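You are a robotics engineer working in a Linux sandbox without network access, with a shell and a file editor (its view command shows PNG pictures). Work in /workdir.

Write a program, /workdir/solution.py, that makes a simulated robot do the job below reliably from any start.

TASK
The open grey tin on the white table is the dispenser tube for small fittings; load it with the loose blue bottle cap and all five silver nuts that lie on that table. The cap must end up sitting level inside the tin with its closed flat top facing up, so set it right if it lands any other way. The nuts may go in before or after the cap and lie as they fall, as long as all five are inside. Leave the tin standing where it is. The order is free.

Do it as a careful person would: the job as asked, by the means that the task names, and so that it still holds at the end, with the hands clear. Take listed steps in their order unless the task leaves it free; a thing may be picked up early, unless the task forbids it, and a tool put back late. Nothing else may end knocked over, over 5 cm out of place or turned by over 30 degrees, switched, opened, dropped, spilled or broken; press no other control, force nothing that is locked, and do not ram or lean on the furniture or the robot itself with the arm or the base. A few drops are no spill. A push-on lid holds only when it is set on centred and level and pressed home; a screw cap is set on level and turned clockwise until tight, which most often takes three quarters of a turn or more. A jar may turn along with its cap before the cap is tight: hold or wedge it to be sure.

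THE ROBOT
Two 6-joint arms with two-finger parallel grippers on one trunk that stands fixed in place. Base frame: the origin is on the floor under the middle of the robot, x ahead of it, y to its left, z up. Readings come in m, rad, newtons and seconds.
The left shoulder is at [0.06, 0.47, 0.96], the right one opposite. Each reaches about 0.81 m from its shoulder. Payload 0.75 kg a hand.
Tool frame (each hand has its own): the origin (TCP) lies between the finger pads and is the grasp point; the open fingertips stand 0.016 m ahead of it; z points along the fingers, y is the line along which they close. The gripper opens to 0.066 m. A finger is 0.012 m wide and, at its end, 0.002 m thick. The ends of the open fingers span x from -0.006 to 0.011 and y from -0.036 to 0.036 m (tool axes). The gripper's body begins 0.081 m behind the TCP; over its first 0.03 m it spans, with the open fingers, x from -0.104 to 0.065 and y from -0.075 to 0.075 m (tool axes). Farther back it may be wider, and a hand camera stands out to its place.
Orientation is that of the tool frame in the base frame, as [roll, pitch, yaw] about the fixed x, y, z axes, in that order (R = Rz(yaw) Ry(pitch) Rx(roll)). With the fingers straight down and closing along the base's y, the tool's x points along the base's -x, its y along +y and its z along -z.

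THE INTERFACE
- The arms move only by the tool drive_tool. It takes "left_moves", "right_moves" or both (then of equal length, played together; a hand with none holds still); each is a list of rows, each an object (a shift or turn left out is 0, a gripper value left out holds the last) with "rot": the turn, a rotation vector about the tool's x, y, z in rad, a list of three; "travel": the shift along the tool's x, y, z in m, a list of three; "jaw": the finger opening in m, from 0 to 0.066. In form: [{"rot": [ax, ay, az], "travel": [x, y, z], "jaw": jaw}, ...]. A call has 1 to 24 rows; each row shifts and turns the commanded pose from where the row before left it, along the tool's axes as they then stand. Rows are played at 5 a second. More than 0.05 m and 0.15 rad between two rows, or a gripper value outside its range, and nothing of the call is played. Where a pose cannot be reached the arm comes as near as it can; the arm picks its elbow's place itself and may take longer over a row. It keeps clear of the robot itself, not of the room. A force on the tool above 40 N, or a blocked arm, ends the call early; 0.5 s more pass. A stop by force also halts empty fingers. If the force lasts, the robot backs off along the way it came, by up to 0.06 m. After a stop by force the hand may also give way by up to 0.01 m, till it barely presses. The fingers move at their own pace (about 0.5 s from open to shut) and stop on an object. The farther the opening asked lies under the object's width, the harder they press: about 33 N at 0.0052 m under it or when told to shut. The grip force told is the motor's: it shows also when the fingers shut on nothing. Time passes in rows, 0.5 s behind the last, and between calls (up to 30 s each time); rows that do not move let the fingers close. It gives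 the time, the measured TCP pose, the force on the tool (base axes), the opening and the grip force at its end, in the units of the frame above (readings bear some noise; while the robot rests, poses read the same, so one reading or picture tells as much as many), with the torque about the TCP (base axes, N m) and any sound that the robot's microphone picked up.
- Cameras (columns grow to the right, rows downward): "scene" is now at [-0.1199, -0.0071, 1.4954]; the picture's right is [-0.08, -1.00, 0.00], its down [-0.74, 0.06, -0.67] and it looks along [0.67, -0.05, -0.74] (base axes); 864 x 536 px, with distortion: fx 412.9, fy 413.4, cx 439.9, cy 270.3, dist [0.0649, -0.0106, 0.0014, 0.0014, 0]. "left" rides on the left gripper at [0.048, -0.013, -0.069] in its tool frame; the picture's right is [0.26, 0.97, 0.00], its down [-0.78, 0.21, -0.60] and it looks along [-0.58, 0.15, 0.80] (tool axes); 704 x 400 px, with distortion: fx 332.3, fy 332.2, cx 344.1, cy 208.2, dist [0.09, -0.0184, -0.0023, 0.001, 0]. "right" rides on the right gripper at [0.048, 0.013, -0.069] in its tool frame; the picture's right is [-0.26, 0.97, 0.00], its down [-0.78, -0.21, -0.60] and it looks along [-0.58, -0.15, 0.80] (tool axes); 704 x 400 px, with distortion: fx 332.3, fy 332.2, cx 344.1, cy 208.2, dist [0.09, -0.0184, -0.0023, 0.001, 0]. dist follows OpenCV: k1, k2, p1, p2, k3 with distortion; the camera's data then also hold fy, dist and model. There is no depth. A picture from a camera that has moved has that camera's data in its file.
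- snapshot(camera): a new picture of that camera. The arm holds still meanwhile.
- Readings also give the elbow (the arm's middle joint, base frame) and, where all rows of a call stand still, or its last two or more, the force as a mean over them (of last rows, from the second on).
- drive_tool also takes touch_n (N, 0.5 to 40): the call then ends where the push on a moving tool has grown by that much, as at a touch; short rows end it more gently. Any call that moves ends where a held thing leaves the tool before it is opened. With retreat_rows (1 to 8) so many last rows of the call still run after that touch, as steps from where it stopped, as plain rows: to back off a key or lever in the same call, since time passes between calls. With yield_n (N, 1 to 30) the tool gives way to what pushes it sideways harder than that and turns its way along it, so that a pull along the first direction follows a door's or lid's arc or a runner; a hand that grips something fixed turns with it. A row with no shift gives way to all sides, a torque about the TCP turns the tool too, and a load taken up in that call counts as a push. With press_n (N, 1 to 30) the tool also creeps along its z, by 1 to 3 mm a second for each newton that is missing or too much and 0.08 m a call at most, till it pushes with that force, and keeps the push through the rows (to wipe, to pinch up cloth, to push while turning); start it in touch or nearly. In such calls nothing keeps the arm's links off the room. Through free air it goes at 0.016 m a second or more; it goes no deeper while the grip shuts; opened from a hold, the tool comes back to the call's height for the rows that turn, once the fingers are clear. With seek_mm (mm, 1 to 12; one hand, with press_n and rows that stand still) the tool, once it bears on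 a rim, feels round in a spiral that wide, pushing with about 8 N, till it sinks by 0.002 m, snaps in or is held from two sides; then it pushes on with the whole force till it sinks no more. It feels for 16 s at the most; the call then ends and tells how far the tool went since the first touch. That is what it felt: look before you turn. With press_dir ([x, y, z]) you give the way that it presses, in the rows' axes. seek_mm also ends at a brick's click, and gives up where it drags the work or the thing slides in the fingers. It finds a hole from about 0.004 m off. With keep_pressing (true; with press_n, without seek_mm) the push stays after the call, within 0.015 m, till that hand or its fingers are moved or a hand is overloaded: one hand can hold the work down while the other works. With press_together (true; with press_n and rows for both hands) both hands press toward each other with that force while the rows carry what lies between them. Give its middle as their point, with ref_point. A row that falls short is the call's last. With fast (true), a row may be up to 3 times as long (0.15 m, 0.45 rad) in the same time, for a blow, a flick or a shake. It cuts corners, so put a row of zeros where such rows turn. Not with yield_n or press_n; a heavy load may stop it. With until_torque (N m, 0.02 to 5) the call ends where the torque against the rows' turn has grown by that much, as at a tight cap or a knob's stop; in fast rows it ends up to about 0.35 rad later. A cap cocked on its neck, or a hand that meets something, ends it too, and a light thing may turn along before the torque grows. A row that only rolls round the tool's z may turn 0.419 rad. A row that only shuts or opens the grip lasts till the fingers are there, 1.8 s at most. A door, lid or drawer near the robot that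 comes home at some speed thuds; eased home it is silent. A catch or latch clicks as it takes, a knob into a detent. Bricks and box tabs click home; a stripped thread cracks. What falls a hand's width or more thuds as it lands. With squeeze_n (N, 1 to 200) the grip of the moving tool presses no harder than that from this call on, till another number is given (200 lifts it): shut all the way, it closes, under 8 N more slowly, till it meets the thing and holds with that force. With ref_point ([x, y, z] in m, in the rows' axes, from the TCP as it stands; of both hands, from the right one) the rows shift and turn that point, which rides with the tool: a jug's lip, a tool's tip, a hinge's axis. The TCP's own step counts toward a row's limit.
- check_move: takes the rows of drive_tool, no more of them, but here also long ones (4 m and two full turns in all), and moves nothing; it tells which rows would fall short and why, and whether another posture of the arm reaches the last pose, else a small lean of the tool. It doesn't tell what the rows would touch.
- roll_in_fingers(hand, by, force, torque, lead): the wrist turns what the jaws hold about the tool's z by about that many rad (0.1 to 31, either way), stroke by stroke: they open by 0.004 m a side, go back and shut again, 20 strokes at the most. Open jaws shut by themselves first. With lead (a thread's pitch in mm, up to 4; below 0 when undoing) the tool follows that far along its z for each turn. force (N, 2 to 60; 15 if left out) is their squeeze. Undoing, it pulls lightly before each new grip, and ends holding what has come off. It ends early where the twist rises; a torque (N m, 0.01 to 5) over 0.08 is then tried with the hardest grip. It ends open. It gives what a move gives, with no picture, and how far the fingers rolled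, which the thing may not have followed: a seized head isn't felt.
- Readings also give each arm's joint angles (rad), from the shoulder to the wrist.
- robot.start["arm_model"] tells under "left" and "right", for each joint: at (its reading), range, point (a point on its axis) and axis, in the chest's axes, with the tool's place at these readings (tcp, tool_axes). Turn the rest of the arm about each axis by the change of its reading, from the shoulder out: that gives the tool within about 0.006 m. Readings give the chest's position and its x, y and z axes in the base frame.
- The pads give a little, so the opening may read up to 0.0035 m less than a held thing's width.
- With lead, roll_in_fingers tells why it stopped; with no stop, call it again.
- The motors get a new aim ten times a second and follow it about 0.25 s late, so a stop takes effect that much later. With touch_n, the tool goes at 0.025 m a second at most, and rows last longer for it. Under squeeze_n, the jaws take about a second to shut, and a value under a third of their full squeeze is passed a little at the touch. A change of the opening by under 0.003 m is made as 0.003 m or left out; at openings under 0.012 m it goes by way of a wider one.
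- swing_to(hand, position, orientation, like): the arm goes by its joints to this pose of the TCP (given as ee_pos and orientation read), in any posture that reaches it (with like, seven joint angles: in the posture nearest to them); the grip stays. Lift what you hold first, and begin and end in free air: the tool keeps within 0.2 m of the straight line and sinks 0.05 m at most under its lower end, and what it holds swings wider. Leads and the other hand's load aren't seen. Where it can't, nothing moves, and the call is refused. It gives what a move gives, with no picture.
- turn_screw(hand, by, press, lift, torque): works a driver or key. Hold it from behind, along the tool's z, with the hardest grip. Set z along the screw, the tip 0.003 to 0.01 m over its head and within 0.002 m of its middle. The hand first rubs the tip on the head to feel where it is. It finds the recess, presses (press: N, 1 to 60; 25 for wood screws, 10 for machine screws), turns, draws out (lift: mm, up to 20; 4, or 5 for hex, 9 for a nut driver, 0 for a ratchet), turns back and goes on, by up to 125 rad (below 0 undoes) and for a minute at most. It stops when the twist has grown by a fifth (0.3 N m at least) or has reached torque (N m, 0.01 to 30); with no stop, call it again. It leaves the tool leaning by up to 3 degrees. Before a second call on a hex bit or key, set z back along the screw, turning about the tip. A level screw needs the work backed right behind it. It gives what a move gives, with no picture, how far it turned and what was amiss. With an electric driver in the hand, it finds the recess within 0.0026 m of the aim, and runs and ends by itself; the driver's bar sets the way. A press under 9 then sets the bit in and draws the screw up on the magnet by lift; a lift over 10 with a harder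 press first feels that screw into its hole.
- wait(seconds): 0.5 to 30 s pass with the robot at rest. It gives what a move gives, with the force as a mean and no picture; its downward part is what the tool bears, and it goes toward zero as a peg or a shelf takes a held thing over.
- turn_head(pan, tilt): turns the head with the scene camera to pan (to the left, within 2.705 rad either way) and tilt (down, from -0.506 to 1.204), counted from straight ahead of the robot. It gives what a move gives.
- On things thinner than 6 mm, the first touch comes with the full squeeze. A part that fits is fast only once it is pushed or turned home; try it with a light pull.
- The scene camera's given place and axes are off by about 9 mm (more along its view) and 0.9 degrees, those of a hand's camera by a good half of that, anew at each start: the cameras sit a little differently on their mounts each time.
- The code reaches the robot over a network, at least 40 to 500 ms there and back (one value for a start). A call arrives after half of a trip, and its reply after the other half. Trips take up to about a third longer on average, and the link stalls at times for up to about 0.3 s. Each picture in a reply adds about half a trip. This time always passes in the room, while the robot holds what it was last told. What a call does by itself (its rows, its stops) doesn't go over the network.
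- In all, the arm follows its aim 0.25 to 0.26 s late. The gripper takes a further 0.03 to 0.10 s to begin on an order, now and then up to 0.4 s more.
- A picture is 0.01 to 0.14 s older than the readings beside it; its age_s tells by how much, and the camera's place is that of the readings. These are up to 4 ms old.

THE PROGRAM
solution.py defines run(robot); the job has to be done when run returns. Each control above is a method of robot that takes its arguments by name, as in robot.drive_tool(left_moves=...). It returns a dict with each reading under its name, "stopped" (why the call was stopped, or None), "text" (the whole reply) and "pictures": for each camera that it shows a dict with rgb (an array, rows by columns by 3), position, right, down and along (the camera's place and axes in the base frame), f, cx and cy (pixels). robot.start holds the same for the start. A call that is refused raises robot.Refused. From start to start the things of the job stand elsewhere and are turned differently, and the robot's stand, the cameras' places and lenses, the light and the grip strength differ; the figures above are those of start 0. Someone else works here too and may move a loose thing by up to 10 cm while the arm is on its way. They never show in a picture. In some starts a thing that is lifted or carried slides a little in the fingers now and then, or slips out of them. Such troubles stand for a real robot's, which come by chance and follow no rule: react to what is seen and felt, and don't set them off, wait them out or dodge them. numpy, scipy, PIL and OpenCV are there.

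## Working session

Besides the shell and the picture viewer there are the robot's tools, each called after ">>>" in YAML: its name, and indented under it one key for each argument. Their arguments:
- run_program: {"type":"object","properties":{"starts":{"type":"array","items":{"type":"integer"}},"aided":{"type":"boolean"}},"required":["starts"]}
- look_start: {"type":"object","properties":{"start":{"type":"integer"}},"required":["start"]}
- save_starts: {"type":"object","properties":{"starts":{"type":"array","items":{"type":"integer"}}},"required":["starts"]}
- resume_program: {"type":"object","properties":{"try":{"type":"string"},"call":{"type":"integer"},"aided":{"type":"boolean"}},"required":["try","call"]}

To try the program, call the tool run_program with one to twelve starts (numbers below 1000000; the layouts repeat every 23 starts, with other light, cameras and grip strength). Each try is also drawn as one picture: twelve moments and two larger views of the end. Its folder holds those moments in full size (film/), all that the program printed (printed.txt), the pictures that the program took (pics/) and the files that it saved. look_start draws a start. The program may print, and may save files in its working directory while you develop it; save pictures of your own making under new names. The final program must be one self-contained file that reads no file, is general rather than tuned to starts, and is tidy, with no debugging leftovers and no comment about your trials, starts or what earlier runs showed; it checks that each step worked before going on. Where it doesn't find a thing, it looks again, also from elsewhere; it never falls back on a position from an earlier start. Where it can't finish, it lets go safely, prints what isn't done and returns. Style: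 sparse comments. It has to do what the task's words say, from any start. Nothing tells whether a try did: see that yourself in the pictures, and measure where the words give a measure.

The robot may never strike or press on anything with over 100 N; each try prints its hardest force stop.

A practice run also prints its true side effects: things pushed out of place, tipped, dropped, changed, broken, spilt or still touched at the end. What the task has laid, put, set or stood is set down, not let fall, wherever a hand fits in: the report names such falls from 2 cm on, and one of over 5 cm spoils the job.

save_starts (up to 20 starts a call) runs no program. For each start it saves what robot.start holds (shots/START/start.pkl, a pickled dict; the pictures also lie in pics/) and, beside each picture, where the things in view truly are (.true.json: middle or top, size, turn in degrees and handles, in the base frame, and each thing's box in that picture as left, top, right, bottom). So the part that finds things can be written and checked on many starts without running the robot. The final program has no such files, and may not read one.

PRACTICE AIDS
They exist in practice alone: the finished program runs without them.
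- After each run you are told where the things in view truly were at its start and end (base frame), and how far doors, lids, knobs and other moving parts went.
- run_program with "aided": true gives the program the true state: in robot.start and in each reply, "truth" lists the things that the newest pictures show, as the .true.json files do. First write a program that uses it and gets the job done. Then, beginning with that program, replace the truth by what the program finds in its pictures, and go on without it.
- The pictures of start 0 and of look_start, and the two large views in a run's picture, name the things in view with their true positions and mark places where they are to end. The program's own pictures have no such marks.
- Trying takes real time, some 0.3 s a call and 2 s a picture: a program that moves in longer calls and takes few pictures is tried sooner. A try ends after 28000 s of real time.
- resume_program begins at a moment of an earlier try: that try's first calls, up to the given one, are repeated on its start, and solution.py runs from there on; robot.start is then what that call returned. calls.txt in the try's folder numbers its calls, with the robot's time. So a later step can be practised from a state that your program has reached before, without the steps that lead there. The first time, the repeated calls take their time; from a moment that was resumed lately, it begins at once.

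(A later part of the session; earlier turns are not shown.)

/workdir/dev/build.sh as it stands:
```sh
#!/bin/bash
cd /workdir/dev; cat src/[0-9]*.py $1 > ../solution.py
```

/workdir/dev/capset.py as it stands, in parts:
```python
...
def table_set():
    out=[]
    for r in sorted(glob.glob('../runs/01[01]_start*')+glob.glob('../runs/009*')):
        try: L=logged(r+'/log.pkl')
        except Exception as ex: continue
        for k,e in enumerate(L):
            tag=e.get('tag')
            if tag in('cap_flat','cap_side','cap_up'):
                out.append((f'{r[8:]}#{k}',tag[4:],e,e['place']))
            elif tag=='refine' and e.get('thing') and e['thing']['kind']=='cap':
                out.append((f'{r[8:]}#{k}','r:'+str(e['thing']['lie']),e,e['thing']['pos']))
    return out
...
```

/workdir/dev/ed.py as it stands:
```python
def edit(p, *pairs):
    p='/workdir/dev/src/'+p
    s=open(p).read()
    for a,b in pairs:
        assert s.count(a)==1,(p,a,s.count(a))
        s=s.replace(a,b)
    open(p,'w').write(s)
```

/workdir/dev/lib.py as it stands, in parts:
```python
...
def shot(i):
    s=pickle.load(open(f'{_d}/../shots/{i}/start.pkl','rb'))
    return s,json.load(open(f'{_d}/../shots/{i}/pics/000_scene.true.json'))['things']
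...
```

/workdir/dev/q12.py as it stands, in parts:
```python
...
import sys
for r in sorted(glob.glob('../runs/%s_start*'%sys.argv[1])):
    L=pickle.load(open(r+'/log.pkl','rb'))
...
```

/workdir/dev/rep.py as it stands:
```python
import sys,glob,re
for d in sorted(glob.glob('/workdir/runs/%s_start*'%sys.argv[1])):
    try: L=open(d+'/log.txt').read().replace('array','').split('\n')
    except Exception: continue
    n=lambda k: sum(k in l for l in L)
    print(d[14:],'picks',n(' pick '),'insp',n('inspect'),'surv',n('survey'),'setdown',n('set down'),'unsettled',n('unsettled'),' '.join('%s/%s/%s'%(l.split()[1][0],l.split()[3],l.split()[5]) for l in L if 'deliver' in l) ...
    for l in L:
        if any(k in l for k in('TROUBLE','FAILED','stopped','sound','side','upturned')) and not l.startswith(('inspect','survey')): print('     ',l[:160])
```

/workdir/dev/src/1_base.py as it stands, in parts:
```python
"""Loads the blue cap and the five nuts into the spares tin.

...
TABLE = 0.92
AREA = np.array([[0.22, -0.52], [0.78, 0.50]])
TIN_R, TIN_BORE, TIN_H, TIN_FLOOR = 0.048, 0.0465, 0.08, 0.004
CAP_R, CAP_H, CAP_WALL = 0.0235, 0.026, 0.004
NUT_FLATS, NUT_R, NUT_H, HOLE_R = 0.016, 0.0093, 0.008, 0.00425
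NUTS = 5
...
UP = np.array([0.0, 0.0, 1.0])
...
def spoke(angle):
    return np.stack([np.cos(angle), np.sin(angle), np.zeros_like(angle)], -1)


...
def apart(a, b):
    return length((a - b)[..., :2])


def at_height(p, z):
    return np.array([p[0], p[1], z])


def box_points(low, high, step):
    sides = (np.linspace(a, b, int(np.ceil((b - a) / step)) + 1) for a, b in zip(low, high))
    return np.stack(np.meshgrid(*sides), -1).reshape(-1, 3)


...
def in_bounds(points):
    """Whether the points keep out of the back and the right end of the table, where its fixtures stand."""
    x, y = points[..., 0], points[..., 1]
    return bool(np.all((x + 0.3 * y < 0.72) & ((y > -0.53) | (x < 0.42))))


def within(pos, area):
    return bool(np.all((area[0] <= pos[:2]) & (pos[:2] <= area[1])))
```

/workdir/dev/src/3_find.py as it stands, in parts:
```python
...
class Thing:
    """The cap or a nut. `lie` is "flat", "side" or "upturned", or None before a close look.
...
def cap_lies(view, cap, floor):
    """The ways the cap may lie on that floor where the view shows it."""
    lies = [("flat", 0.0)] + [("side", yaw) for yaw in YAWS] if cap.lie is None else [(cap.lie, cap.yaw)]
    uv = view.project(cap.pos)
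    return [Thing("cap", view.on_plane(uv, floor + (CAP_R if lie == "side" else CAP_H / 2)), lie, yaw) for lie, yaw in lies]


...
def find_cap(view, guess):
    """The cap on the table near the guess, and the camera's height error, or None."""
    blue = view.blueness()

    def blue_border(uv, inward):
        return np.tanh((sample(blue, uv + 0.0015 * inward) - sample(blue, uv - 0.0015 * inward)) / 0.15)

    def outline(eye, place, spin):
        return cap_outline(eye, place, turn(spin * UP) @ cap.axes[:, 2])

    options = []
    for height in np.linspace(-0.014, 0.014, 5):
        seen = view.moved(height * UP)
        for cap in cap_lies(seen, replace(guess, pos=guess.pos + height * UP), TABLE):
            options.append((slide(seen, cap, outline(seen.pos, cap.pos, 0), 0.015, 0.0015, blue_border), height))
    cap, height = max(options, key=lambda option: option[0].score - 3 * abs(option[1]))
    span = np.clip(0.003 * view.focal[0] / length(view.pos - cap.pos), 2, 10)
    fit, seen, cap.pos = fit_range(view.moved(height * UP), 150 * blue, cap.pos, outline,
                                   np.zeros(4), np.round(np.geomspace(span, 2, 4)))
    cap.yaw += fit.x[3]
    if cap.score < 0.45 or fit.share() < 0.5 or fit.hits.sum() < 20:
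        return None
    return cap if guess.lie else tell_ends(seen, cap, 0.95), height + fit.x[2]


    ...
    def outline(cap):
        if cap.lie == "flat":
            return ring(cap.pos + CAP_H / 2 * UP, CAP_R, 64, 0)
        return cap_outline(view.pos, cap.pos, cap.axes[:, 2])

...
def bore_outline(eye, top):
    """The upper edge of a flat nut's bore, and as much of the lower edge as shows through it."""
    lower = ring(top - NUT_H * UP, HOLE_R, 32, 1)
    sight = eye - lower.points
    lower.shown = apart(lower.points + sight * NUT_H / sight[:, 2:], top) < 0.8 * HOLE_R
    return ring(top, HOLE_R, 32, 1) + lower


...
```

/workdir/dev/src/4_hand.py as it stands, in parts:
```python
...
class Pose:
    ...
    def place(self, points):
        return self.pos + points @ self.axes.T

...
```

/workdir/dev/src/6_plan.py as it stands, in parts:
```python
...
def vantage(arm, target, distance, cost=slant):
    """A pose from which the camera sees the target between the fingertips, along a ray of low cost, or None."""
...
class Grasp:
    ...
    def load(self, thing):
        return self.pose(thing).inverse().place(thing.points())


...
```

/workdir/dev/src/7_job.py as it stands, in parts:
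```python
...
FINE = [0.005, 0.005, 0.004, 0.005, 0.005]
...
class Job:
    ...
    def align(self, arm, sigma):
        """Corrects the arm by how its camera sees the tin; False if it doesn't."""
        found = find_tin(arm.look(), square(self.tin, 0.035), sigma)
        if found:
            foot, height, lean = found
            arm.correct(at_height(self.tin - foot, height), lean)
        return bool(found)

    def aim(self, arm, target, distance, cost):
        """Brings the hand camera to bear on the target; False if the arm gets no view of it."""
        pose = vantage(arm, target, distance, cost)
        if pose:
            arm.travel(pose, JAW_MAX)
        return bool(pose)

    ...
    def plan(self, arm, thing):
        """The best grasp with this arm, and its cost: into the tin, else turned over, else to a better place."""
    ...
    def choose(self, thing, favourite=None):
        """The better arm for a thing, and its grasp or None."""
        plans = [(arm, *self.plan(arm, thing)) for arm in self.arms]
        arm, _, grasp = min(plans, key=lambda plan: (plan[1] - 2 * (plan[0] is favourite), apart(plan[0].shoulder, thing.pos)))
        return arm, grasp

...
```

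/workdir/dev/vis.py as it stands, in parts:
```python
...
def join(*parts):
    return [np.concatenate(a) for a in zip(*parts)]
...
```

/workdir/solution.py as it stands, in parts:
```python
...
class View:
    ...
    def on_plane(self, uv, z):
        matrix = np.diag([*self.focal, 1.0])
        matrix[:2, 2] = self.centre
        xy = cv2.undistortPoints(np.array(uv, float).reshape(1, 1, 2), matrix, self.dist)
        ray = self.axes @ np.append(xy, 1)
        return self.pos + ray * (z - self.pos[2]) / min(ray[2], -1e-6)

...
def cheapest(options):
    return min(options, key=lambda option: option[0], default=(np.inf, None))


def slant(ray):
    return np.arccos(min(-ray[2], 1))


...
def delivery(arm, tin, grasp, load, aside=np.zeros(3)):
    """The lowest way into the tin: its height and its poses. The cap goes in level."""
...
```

```bash
cd /workdir/dev; python rep.py 017; cat > q7.py <<'E'
from capset import *
import sys
for r in sorted(sum([glob.glob('../runs/%s_start*'%a) for a in sys.argv[1:]],[])):
    L=pickle.load(open(r+'/log.pkl','rb')); row=[]
    for k,e in enumerate(L):
        if e['tag']!='release': continue
        P=Pose(**e['pose']); tin=[t for t in e['truth'] if t['name']=='spares tin']
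        kind=e['thing']['kind']
        c=[t for t in e['truth'] if t['name']==kind and 'centre' in t]
        if not c or not tin: row.append('?'); continue
        t=max(c,key=lambda t:t['centre'][2])
        off=np.array(t['centre'])-at_height(tin[0]['centre'],0)-(P.place(e['load'].mean(0))-at_height(e['tin'],0))
        row.append('%s z%.0f %s d%s'%(kind[0],1000*(t['centre'][2]-TABLE),'tilt%d'%t['tilt'] if kind=='cap' else '',(1000*off).round().astype(int).tolist()))
    print(r[8:],' | '.join(row).replace(', ',','))
E
python q7.py 016 017
```

```text
017_start161 picks 6 insp 7 surv 2 setdown 0 unsettled 0 l/37/30 l/52/28 r/52/12 l/53/30 r/52/15 r/52/10
017_start162 picks 6 insp 7 surv 2 setdown 0 unsettled 0 l/33/20 r/52/15 r/52/12 r/52/10 l/52/12 l/52/15
017_start163 picks 7 insp 8 surv 3 setdown 0 unsettled 1 l/32/15 r/53/35 r/52/35 r/52/35 r/52/38 l/52/5
      TROUBLE the nut is not where it lay
017_start164 picks 6 insp 7 surv 2 setdown 0 unsettled 0 l/31/15 l/52/15 l/52/10 r/52/15 r/52/20 r/52/15
017_start165 picks 6 insp 7 surv 2 setdown 0 unsettled 0 r/38/35 l/53/38 l/52/38 r/52/0 r/52/0 r/52/0
017_start166 picks 6 insp 7 surv 2 setdown 0 unsettled 0 l/32/20 l/52/20 l/52/12 r/52/30 r/52/33 r/52/28
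017_start167 picks 6 insp 7 surv 2 setdown 0 unsettled 0 l/36/30 l/53/28 r/52/25 r/52/25 r/52/28 r/52/23
017_start168 picks 6 insp 7 surv 2 setdown 0 unsettled 0 r/33/30 l/52/38 l/52/38 r/52/0 r/52/0 r/52/0
017_start169 picks 6 insp 7 surv 2 setdown 0 unsettled 0 l/40/35 l/53/30 l/52/30 r/52/20 r/52/23 r/52/18
017_start170 picks 7 insp 8 surv 3 setdown 0 unsettled 0 l/30/15 l/52/13 l/52/8 r/52/8 r/52/12 r/52/5
      TROUBLE the nut is not where it lay
017_start171 picks 6 insp 7 surv 2 setdown 0 unsettled 0 r/32/25 r/52/0 r/52/0 r/52/0 r/52/0 r/52/0
017_start172 picks 6 insp 7 surv 2 setdown 0 unsettled 0 l/27/0 r/53/40 r/53/40 r/52/40 l/52/0 l/52/0
016_start140 c z46 tilt0 d[-1,0,2] | n z57  d[1,1,-4] | n z59  d[2,1,-2] | n z56  d[2,1,-4] | n z58  d[0,0,-1] | n z59  d[0,1,-2]
016_start144 c z54 tilt1 d[-1,2,1] | n z59  d[1,-1,-3] | n z59  d[0,1,0] | n z57  d[1,1,-1] | n z59  d[1,0,1] | n z54  d[-1,2,-1]
016_start146 c z47 tilt4 d[-3,0,-1] | n z61  d[-2,0,0] | n z58  d[-3,-1,-2] | n z59  d[0,2,-1] | n z56  d[-2,2,-2] | n z56  d[-2,2,-2]
016_start152 c z42 tilt1 d[-1,0,1] | n z59  d[0,1,-3] | n z59  d[2,1,-3] | n z61  d[-1,3,1] | n z53  d[1,0,-3] | n z57  d[0,0,-1]
016_start154 c z57 tilt1 d[-2,1,2] | n z66  d[-1,-1,-1] | n z62  d[0,-1,-1] | n z68  d[-3,0,-1] | n z63  d[0,0,0] | n z63  d[-2,-1,1]
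016_start155 c z46 tilt1 d[-3,1,2] | n z61  d[0,2,-1] | n z59  d[-1,2,-1] | n z60  d[1,1,-1] | n z62  d[0,1,-1] | n z60  d[0,2,0]
016_start158 c z57 tilt1 d[-2,1,3] | n z61  d[0,2,0] | n z59  d[1,1,-1] | n z58  d[0,3,0] | n z66  d[-1,1,-1] | n z59  d[0,1,-2]
016_start159 c z46 tilt2 d[0,3,3] | n z58  d[1,0,-1] | n z60  d[1,1,-1] | n z59  d[1,1,-2] | n z58  d[1,-1,0] | n z60  d[1,-1,0]
017_start161 c z51 tilt3 d[-2,0,1] | n z59  d[1,0,0] | n z58  d[-1,1,0] | n z56  d[2,-2,-6] | n z55  d[1,3,-4] | n z56  d[0,0,-1]
017_start162 c z49 tilt1 d[-1,1,3] | n z56  d[1,1,0] | n z54  d[1,1,0] | n z55  d[-2,3,0] | n z52  d[-1,0,0] | n z62  d[0,0,1]
017_start163 c z48 tilt0 d[0,2,3] | n z60  d[1,0,-2] | n z60  d[1,0,0] | n z59  d[1,-1,-2] | n z58  d[1,-1,-2] | n z58  d[-1,0,0]
017_start164 c z44 tilt1 d[0,1,2] | n z59  d[0,0,0] | n z56  d[1,1,-2] | n z58  d[0,1,0] | n z55  d[-1,2,-1] | n z57  d[0,0,-2]
017_start165 c z55 tilt0 d[-2,-1,4] | n z60  d[2,-1,-3] | n z60  d[2,2,-1] | n z57  d[0,0,-1] | n z56  d[0,1,-2] | n z54  d[-1,-1,-1]
017_start166 c z49 tilt0 d[-1,1,4] | n z56  d[-1,0,1] | n z57  d[1,1,0] | n z61  d[-2,2,0] | n z59  d[2,-3,-1] | n z59  d[1,-3,-2]
017_start167 c z51 tilt1 d[-1,2,1] | n z57  d[0,2,-2] | n z58  d[1,2,-2] | n z59  d[1,2,-2] | n z57  d[1,0,0] | n z57  d[-1,1,0]
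017_start168 c z48 tilt0 d[-3,-3,3] | n z61  d[1,0,0] | n z61  d[-2,1,-2] | n z58  d[-1,0,1] | n z56  d[0,1,-2] | n z57  d[-4,8,1]
017_start169 c z55 tilt1 d[0,0,2] | n z59  d[3,1,-4] | n z58  d[0,0,-2] | n z58  d[-1,5,-1] | n z56  d[0,1,-1] | n z57  d[0,1,-2]
017_start170 c z45 tilt1 d[1,1,2] | n z56  d[-1,-1,0] | n z56  d[-1,-1,-2] | n z57  d[0,0,1] | n z54  d[0,1,-2] | n z53  d[-2,0,-1]
017_start171 c z47 tilt0 d[-1,-2,2] | n z56  d[-1,1,0] | n z57  d[0,-1,-2] | n z58  d[0,1,0] | n z56  d[-1,1,0] | n z58  d[-1,0,0]
017_start172 c z44 tilt1 d[1,1,3] | n z63  d[1,0,0] | n z64  d[1,0,1] | n z61  d[-1,0,0] | n z57  d[0,-1,0] | n z55  d[0,-1,-1]
```

```bash
cd /workdir/dev; ./build.sh; wc ../solution.py; awk 'length>120{print FILENAME": "FNR": "length}' src/*.py; python - <<'E'
import ast,re
s=open('/workdir/solution.py').read(); t=ast.parse(s)
names=[]
for n in ast.walk(t):
    if isinstance(n,(ast.FunctionDef,ast.ClassDef)): names.append(n.name)
for n in t.body:
    if isinstance(n,ast.Assign):
        for x in ast.walk(n.targets[0]):
            if isinstance(x,ast.Name): names.append(x.id)
print([n for n in names if len(re.findall(r'\b'+n+r'\b',s))<2])
# unused locals
for f in ast.walk(t):
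    if isinstance(f,ast.FunctionDef):
        st={x.id for x in ast.walk(f) if isinstance(x,ast.Name) and isinstance(x.ctx,ast.Store)}|{a.arg for a in f.args.args}
        ld={x.id for x in ast.walk(f) if isinstance(x,ast.Name) and isinstance(x.ctx,ast.Load)}
        u=st-ld-{'_','self'}
        if u: print(f.name,u)
E
cat src/7_job.py
```

```text
 1437  7773 63264 ../solution.py
src/3_find.py: 160: 124
src/7_job.py: 203: 127
src/7_job.py: 360: 129
['run', '__add__', '__matmul__']
outline {'spin'}
deliver {'height'}
# ---------------------------------------------------------------- the job

CAP_STEPS, NUT_STEPS = 14, 24
MISSES, REGRIPS, TROUBLES_IN_A_ROW = 4, 2, 8
DETOUR = 10
FINE = [0.005, 0.005, 0.004, 0.005, 0.005]
SURE_SPOT = 0.035


class Job:
    def __init__(self, robot):
        self.robot = robot
        self.arms = [Arm(robot, "left"), Arm(robot, "right")]
        self.tin = None
        self.things, self.bare = [], []
        self.misses, self.given_up = [], []
        self.held = None
        self.cap_seated = False
        self.loaded = self.lost_over_tin = self.regrips = 0

    # ------------------------------------------------------------ looking

    def tin_points(self):
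        return self.tin + TIN_H / 2 * UP + disc_points(TIN_R, TIN_H)

    def in_tin(self, place):
        return apart(place, self.tin) < TIN_BORE

    def others(self, thing):
        return [other for other in self.things if other is not thing]

    def nearest_arm(self, place):
        return min(self.arms, key=lambda arm: apart(arm.shoulder, place))

    def survey(self, pan=None):
        """Maps the table with the head camera."""
        self.stand_clear()
        if pan is not None:
            self.robot.turn_head(pan=pan, tilt=HEAD_TILT)
        view = View(self.robot.snapshot(camera="scene")["pictures"]["scene"])
        found = find_tin(view, AREA, [0.01, 0.01, 0.012, 0.003, 0.003])
        if not found:
            return
        foot, height, _ = found
        if self.tin is None or apart(foot, self.tin) > 0.025:
            self.tin = foot
        view = view.moved(at_height(self.tin - foot, height)).without([self.tin_points()])
        self.things = nut_spots(view, AREA)[:max(NUTS - self.loaded, 0) + 2]
        if not self.cap_seated:
            self.things += cap_spots(view, AREA)
        self.bare = bare_places(view, self.tin + np.array([[0, -0.3, 0], [0.16, 0.3, 0]]))

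    def align(self, arm, sigma):
        """Corrects the arm by how its camera sees the tin; False if it doesn't."""
        found = find_tin(arm.look(), square(self.tin, 0.035), sigma)
        if found:
            foot, height, lean = found
            arm.correct(at_height(self.tin - foot, height), lean)
        return bool(found)

    def aim(self, arm, target, distance, cost):
        """Brings the hand camera to bear on the target; False if the arm gets no view of it."""
        pose = vantage(arm, target, distance, cost)
        if pose:
            arm.travel(pose, JAW_MAX)
        return bool(pose)

    def calibrate(self, arm):
        """Finds the camera's mount from the fingertips and the arm's errors from the tin, trying several views."""
        for aside in (np.zeros(3), *0.035 * spokes(6)):
            if self.aim(arm, self.tin + TIN_H / 2 * UP + aside, 0.24, lambda ray: abs(slant(ray) - 0.7)):
                mount = find_mount(arm.look(), arm.width, arm.given_mount)
                arm.mount = mount or arm.mount
                if mount and self.align(arm, [0.02, 0.02, 0.015, 0.06, 0.06]):
                    arm.calibrated = True
                    return
        raise Trouble(f"the {arm.side} hand camera doesn't show both the fingertips and the tin")

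    def use(self, arm):
        for other in self.arms:
            if other is not arm:
                other.park()
        if not arm.calibrated:
            self.calibrate(arm)

    def look_into_tin(self, arm):
        for aside in (np.zeros(3), *0.025 * spokes(3)):
            if self.aim(arm, self.tin + 0.05 * UP + aside, 0.18, lambda ray: 3 * slant(ray)) and self.align(arm, FINE):
                cap = find_cap_in_tin(arm.look(), self.tin)
                if cap:
                    return [cap]
        return []

    def look_at_table(self, arm, guess):
        """Looks past the tin from above, or at an end of a cap that lies on its side."""
        def cost(ray):
            hidden = gap_to(guess.pos - np.linspace(0, 0.2, 40)[:, None] * ray, self.tin, TIN_R, TIN_H) < 0.02
            return hidden + (4 * abs(0.5 - abs(ray @ guess.axes[:, 2])) if guess.rolls else slant(ray))

        if not self.aim(arm, guess.pos, 0.2, cost):
            return []
        view, area = arm.look().without([self.tin_points()]), square(guess.pos, 0.13)
        found = [find_nut(view, spot, 0.006) for spot in nut_spots(view, area)]
        if not self.cap_seated:
            found += [find_cap(view, spot) for spot in cap_spots(view, area)]
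        return [thing for thing, _ in filter(None, found)]

    def inspect(self, arm, guess):
        """Looks closely at a place and brings the map up to date with what shows there."""
        self.things = [old for old in self.things if apart(old.pos, guess.pos) > 0.015]
        self.use(arm)
        seen = self.look_into_tin(arm) if self.in_tin(guess.pos) else self.look_at_table(arm, guess)
        self.things = seen + [old for old in self.things
                              if all(apart(old.pos, new.pos) > 0.02 or old.kind != new.kind for new in seen)]
        return seen

    def searches(self, kind):
        """Ever wider searches; it pauses after each."""
        yield
        self.survey()
        yield
        if kind == "nut" and self.loaded >= NUTS:
            return
        if kind == "cap" and self.tin is not None:
            self.things.append(Thing("cap", self.tin))
            yield
        for pan in (0.35, -0.35, 0.0):
            self.survey(pan)
            yield
        if self.tin is None:
            return
        for place in (*(self.tin + 0.09 * spokes(4)), *box_points((0.34, -0.36, TABLE), (0.58, 0.36, TABLE), 0.145)):
            if not self.in_tin(place):
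                self.inspect(self.nearest_arm(place), Thing(kind, place))
                yield

    def candidates(self, kind):
        """Where things of this kind may be. A nut on its side is a doubtful sight, and faint spots are more so."""
        things = [thing for thing in self.things
                  if thing.kind == kind and all(apart(thing.pos, place) > 0.02 for place in self.given_up)]
        if kind == "cap":
            return things
        sure = [nut for nut in things if nut.lie != "side" and nut.score >= SURE_SPOT]
        return sure if sure or self.loaded >= NUTS else things

    def find(self, kind):
        """The next thing of this kind and the arm that has just looked at it, or None."""
        for _ in self.searches(kind):
            for _ in range(3 * NUTS):
                if not self.candidates(kind):
                    break
                guess = best(self.candidates(kind))
                arm = self.nearest_arm(guess.pos) if self.in_tin(guess.pos) else self.choose(guess)[0]
                seen = self.inspect(arm, guess)
                for thing in sorted(self.candidates(kind), key=lambda thing: apart(thing.pos, guess.pos)):
                    ends_known = guess.rolls or not thing.rolls or self.in_tin(thing.pos)
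                    if thing in seen and apart(thing.pos, guess.pos) < 0.03 and ends_known:
                        return thing, arm
        return None

    # ------------------------------------------------------------ deciding

    def resting_pose(self, arm, thing, axes, load):
        """Where to set a thing down: on bare table, handy for the arm that is to go on with it."""
        shoulder, others = (self.nearest_arm(self.tin) if thing.ready else arm).shoulder, self.others(thing)
        places = [place for place in self.bare
                  if apart(place, self.tin) > 0.11 and all(apart(place, other.pos) > 0.06 for other in others)]
        places.sort(key=lambda place: abs(apart(place, shoulder) - 0.44) + max(0.16 - apart(place, self.tin), 0))
        return resting_pose(arm, axes, load, places, self.tin, others)

    def missed(self, thing):
        """How the hand stood in the attempts at this thing that went wrong."""
        return [axes for place, axes in self.misses if apart(place, thing.pos) < 0.02]

    def plan(self, arm, thing):
        """The best grasp with this arm, and its cost: into the tin, else turned over, else to a better place."""
        options, heights = [], {}
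        for cost, grasp in grasp_options(arm, thing, self.tin, self.others(thing)):
            cost += sum(length(turn_of(axes.T @ grasp.axes)) < 0.4 for axes in self.missed(thing))
            options.append((cost + DETOUR, replace(grasp, release=grasp.axes)))
            if thing.ready:
                key = round(grasp.pitch, 2) if thing.kind == "cap" else None
                if key not in heights:
                    heights[key] = delivery(arm, self.tin, grasp, grasp.load(thing))[0]
                if heights[key] <= TIN_H:
                    regrip_first = heights[key] > RELEASE_HEIGHTS[thing.kind][1] and self.regrips < REGRIPS
                    options.append((cost + 40 * heights[key] + 2 * DETOUR * regrip_first, grasp))
            elif grasp.width > CAP_H:
                options += [(cost + 3 * short, replace(grasp, release=axes)) for short, axes in turnings(thing, grasp)]
        hopeless = set()
        for cost, grasp in sorted(options, key=lambda option: option[0]):
            if grasp.release is None:
                return cost, grasp
            tilt = tuple(grasp.release[2].round(2))
            if tilt not in hopeless and self.resting_pose(arm, thing, grasp.release, grasp.load(thing)):
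                return cost, grasp
            hopeless.add(tilt)
        return np.inf, None

    def choose(self, thing, favourite=None):
        """The better arm for a thing, and its grasp or None."""
        plans = [(arm, *self.plan(arm, thing)) for arm in self.arms]
        arm, _, grasp = min(plans, key=lambda plan: (plan[1] - 2 * (plan[0] is favourite), apart(plan[0].shoulder, thing.pos)))
        return arm, grasp

    # ------------------------------------------------------------ handling

    def refine(self, arm, thing):
        view = arm.look().without([self.tin_points()])
        found = find_cap(view, thing) if thing.kind == "cap" else find_nut(view, thing, 0.012)
        if not found or found[0].lie != thing.lie:
            raise Trouble(f"the {thing.kind} is not where it lay")
        thing.pos = found[0].pos
        arm.correct(found[1] * UP)

    def enter(self, arm, path, jaw=None):
        """Aligns over the tin, from higher up if the first view fails, and sinks along the path."""
        for rise in (0.02, 0.04, 0.07):
            arm.travel(arm.eased(path[0].shifted(rise * UP)), jaw, within=0.004)
            if self.align(arm, FINE):
                break
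        else:
            raise Trouble("the tin is not where it stood")
        arm.move(path[0])
        for pose in path[1:]:
            arm.follow([pose])
        arm.settle(path[-1], 0.0025)

    def pick(self, arm, thing, grasp):
        if self.in_tin(thing.pos):
            pose = grasp.pose(thing)
            depth = TABLE + TIN_H - pose.place(TIP)[2]
            self.enter(arm, [pose.shifted(rise * UP) for rise in np.linspace(depth, 0, 5)], grasp.jaw)
        else:
            arm.travel(grasp.pose(thing).back(APPROACH), grasp.jaw, within=0.004)
            for gap in (0.018, 0.0):
                self.refine(arm, thing)
                arm.move(grasp.pose(thing).back(gap))
        arm.set_jaw(0.0, squeeze_n=CAP_SQUEEZE if thing.kind == "cap" else 200)
        if not grasp.holds(arm.width):
            arm.set_jaw(grasp.jaw)
            raise Trouble(f"the grip missed the {thing.kind}")
        arm.load = arm.pose.inverse().place(thing.points())
        self.held = arm, thing, grasp
        self.things.remove(thing)

    def release(self, jaw):
        arm, thing, grasp = self.held
        if not grasp.holds(arm.width):
            raise Trouble(f"the {thing.kind} has slipped in the fingers")
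        arm.set_jaw(jaw)
        arm.load, self.held = NO_LOAD, None

    def set_down(self, axes):
        """Sets what is held on bare table or, for want of room, back where it was."""
        arm, thing, grasp = self.held
        pose = self.resting_pose(arm, thing, axes, arm.load) or grasp.pose(thing)
        place = pose.place(arm.load.mean(0))
        arm.travel(pose.shifted(0.02 * UP), within=0.003)
        arm.follow(arm.line(arm.pose, pose, 0.008))
        arm.set_jaw(grasp.jaw)
        arm.load, self.held = NO_LOAD, None
        self.regrips += thing.ready
        self.things.append(Thing(thing.kind, at_height(place, TABLE + thing.size[1] / 2), score=1.0))

    def deliver(self):
        arm, thing, grasp = self.held
        # Each nut gets its own spot, so that they don't stack up under the fingers.
        aside = 0.7 * spoke(np.array(2.5 * self.loaded)) * (thing.kind == "nut")
        height, path = delivery(arm, self.tin, grasp, arm.load, aside)
        if path is None:
            raise Trouble(f"the {arm.side} arm doesn't get into the tin")
        self.enter(arm, path)
        self.release(grasp.loose)
        self.regrips = 0
        if thing.kind == "cap":
            self.things.append(Thing("cap", self.tin, score=1.0))
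        else:
            self.loaded += 1
        arm.move(arm.raised(arm.pose), within=0.008)

    def carry(self, thing, seen_by):
        arm, grasp = self.choose(thing, seen_by)
        if grasp is None or len(self.missed(thing)) >= MISSES:
            print(f"Giving up on the {thing.kind} at {thing.pos[:2].round(3)}.")
            self.given_up.append(thing.pos)
            return
        self.use(arm)
        try:
            self.pick(arm, thing, grasp)
        except Trouble:
            self.misses.append((thing.pos, grasp.axes))
            raise
        if grasp.release is None:
            self.deliver()
        else:
            self.set_down(grasp.release)

    def empty_hand(self):
        """After trouble: sets down what is still held."""
        if self.held is None:
            return
        arm, thing, grasp = self.held
        arm.set_jaw(0.0)
        if arm.width > CAP_WALL / 2:
            self.survey()
            self.set_down(grasp.axes)
        else:
            self.lost_over_tin += thing.kind == "nut" and apart(arm.pose.pos, self.tin) < TIN_R + 0.03
            arm.load, self.held = NO_LOAD, None

    # ------------------------------------------------------------ the whole

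    def cap_step(self):
        """Brings the cap one step nearer to its seat; False when nothing is left to do."""
        found = self.find("cap")
        if found and self.in_tin(found[0].pos) and found[0].lie == "flat":
            self.cap_seated = True
            self.things.remove(found[0])
        elif found:
            self.carry(*found)
        return bool(found) and not self.cap_seated

    def nut_step(self):
        found = self.find("nut")
        if found:
            self.carry(*found)
        return bool(found)

    def stand_clear(self):
        for arm in self.arms:
            arm.park()

    def persist(self, step, tries):
        """Repeats a step while it finds work. After trouble it begins with empty hands and a new map."""
        troubles = 0
        for _ in range(tries):
            try:
                self.empty_hand()
                if troubles:
                    self.things = []
                if not step():
                    return
                troubles = 0
            except (Trouble, self.robot.Refused) as trouble:
                print(f"Trouble: {trouble}.")
                troubles += 1
                if troubles == TROUBLES_IN_A_ROW:
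                    return

    def report(self):
        missing = NUTS - self.loaded
        if self.held:
            print(f"Not done: the {self.held[1].kind} could not be set down and is still held.")
        if not self.cap_seated:
            print("Not done: the cap was not seen sitting top up in the tin.")
        if missing > self.lost_over_tin:
            print(f"Not done: {missing - self.lost_over_tin} of the nuts did not go into the tin.")
        if missing > 0 and self.lost_over_tin:
            print(f"Unsure: {min(missing, self.lost_over_tin)} of the nuts slipped over the tin and did not turn up outside it.")
        if self.cap_seated and missing <= 0:
            print("The cap sits top up in the tin, and all the nuts are in.")

    def work(self):
        self.persist(self.cap_step, CAP_STEPS)
        self.persist(self.nut_step, NUT_STEPS)
        self.persist(self.stand_clear, 4)
        self.report()


def run(robot):
    Job(robot).work()
```

```bash
cd /workdir/dev; cat > p6.py <<'E'
from lib import *
import time,sys
class R: pass
rng=np.random.default_rng(int(sys.argv[1]))
n=bad=0
for i in range(int(sys.argv[1]),23,2):
    s,T=shot(i); r=R(); r.start=s; job=Job(r)
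    job.tin=at_height([t for t in T if t['name']=='spares tin'][0]['centre'],TABLE)
    nuts=[Thing('nut',np.array(t['centre']),'flat') for t in T if t['name']=='nut']
    job.bare=[p for p in job.tin+box_points((0,-0.3,0),(0.16,0.3,0),0.02)]
    for nut in nuts:
      for k in range(14):
        t=Thing('nut',nut.pos+rng.uniform(0.03,0.1)*spoke(np.array(rng.uniform(0,6.3))),'flat',rng.uniform(0,6)); others=[o for o in nuts if o is not nut]
        if apart(t.pos,job.tin)<TIN_R+NUT_R+0.005 or any(apart(t.pos,o.pos)<0.025 for o in others): continue
        job.things=[t]+others; n+=1
        why=None
        if not(in_bounds(t.pos) and within(t.pos,AREA)): why='bounds'
        else:
            arm,g=job.choose(t)
            if g is None: why='no grasp'
            elif vantage(arm,t.pos,0.2) is None: why='no view'
        if why: bad+=1; print(i,why,t.pos[:2].round(3).tolist(),'tin',job.tin[:2].round(2).tolist(),'gap %.0f'%(1000*(apart(t.pos,job.tin)-TIN_R)),'nut gap %.0f'%(1000*min(apart(t.pos,o.pos) for o in others)))
print(n,bad)
E
(python p6.py 0 > /tmp/a.txt &  python p6.py 1 > /tmp/b.txt; wait); cat /tmp/a.txt /tmp/b.txt
```

```text
10 bounds [0.218, -0.144] tin [0.4, -0.13] gap 134 nut gap 162
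16 no grasp [0.73, -0.166] tin [0.52, 0.0] gap 224 nut gap 254
18 bounds [0.215, 0.278] tin [0.32, 0.13] gap 135 nut gap 264
18 bounds [0.214, 0.268] tin [0.32, 0.13] gap 127 nut gap 262
784 4
7 no grasp [0.422, -0.112] tin [0.36, -0.11] gap 16 nut gap 53
713 1
```

```bash
cd /workdir/dev; python - <<'E'
from ed import edit
edit('1_base.py',('into the spares tin.','into the grey tin.'))
edit('3_find.py',('''    return [Thing("cap", view.on_plane(uv, floor + (CAP_R if lie == "side" else CAP_H / 2)), lie, yaw) for lie, yaw in lies]
''','''    middles = {lie: view.on_plane(uv, floor + (CAP_R if lie == "side" else CAP_H / 2)) for lie, _ in lies}
    return [Thing("cap", middles[lie], lie, yaw) for lie, yaw in lies]
'''),('''    def outline(eye, place, spin):
        return bore_outline(eye, place)
''','''    def outline(eye, place, _):
        return bore_outline(eye, place)
'''))
edit('7_job.py',('''        plans = [(arm, *self.plan(arm, thing)) for arm in self.arms]
        arm, _, grasp = min(plans, key=lambda plan: (plan[1] - 2 * (plan[0] is favourite), apart(plan[0].shoulder, thing.pos)))
        return arm, grasp
''','''        options = []
        for arm in sorted(self.arms, key=lambda arm: apart(arm.shoulder, thing.pos)):
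            cost, grasp = self.plan(arm, thing)
            options.append((cost - 2 * (arm is favourite), (arm, grasp)))
        return cheapest(options)[1]
'''),('        height, path = delivery(arm, self.tin, grasp, arm.load, aside)','        _, path = delivery(arm, self.tin, grasp, arm.load, aside)'),
('''        missing = NUTS - self.loaded
''','''        missing = max(NUTS - self.loaded, 0)
        unsure = min(missing, self.lost_over_tin)
'''),('''        if missing > self.lost_over_tin:
            print(f"Not done: {missing - self.lost_over_tin} of the nuts did not go into the tin.")
        if missing > 0 and self.lost_over_tin:
            print(f"Unsure: {min(missing, self.lost_over_tin)} of the nuts slipped over the tin and did not turn up outside it.")
        if self.cap_seated and missing <= 0:
''','''        if missing > unsure:
            print(f"Not done: {missing - unsure} of the nuts did not go into the tin.")
        if unsure:
            print(f"Unsure: {unsure} of the nuts slipped over the tin and did not turn up outside it.")
        if self.cap_seated and not missing:
'''),('''FINE = [0.005, 0.005, 0.004, 0.005, 0.005]
''','''# Expected errors of the tin's x and y, of a camera's height, and of its lean about x and y.
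HEAD_ERRORS = [0.01, 0.01, 0.012, 0.003, 0.003]
RAW_ERRORS = [0.02, 0.02, 0.015, 0.06, 0.06]
FINE_ERRORS = [0.005, 0.005, 0.004, 0.005, 0.005]
'''),('AREA, [0.01, 0.01, 0.012, 0.003, 0.003])','AREA, HEAD_ERRORS)'),('self.align(arm, [0.02, 0.02, 0.015, 0.06, 0.06])','self.align(arm, RAW_ERRORS)'),
('''            if self.aim(arm, self.tin + 0.05 * UP + aside, 0.18, lambda ray: 3 * slant(ray)) and self.align(arm, FINE):
''','''            aimed = self.aim(arm, self.tin + 0.05 * UP + aside, 0.18, lambda ray: 3 * slant(ray))
            if aimed and self.align(arm, FINE_ERRORS):
'''),('''            if self.align(arm, FINE):
''','''            if self.align(arm, FINE_ERRORS):
'''),('''DETOUR = 10
''','''DETOUR = 10
SURE_SPOT = 0.035
'''),('''0.005, 0.005]
SURE_SPOT = 0.035
''','''0.005, 0.005]
'''))
E
sed -i 's/FINE)/FINE_ERRORS)/' r1.py; ./build.sh; awk 'length>120{print FILENAME": "FNR": "length}' src/*.py; grep -n "FINE" ../solution.py; python p5.py 16 | head -3; head -12 src/7_job.py; cp ../solution.py final_a.py
```

```text
1076:FINE_ERRORS = [0.005, 0.005, 0.004, 0.005, 0.005]
1158:            if aimed and self.align(arm, FINE_ERRORS):
1292:            if self.align(arm, FINE_ERRORS):
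16 [0.52, 0.0] l44 l>(0.52 0.30)l44 l44 l44 l44 l44 - - l>(0.52 0.30)l44 1s
18 [0.32, 0.13] l27 l27 l27 l27 l27 l27 - l27 l29 6s
20 [0.46, -0.04] l44 l>(0.47 0.12)l44 l44 - l44 l44 l44 l44 l44 1s
# ---------------------------------------------------------------- the job

CAP_STEPS, NUT_STEPS = 14, 24
MISSES, REGRIPS, TROUBLES_IN_A_ROW = 4, 2, 8
DETOUR = 10
SURE_SPOT = 0.035
# Expected errors of the tin's x and y, of a camera's height, and of its lean about x and y.
HEAD_ERRORS = [0.01, 0.01, 0.012, 0.003, 0.003]
RAW_ERRORS = [0.02, 0.02, 0.015, 0.06, 0.06]
FINE_ERRORS = [0.005, 0.005, 0.004, 0.005, 0.005]


Traceback (most recent call last):
  File "/workdir/dev/p5.py", line 25, in <module>
    print('%2d'%i,job.tin[:2].round(2).tolist(),' '.join(row),'%.0fs'%(time.time()-t0),flush=True)
    ~~~~~^^^^^^^^^^^^^^^^^^^^^^^^^^^^^^^^^^^^^^^^^^^^^^^^^^^^^^^^^^^^^^^^^^^^^^^^^^^^^^^^^^^^^^^^^
BrokenPipeError: [Errno 32] Broken pipe
Exception ignored on flushing sys.stdout:
BrokenPipeError: [Errno 32] Broken pipe
```

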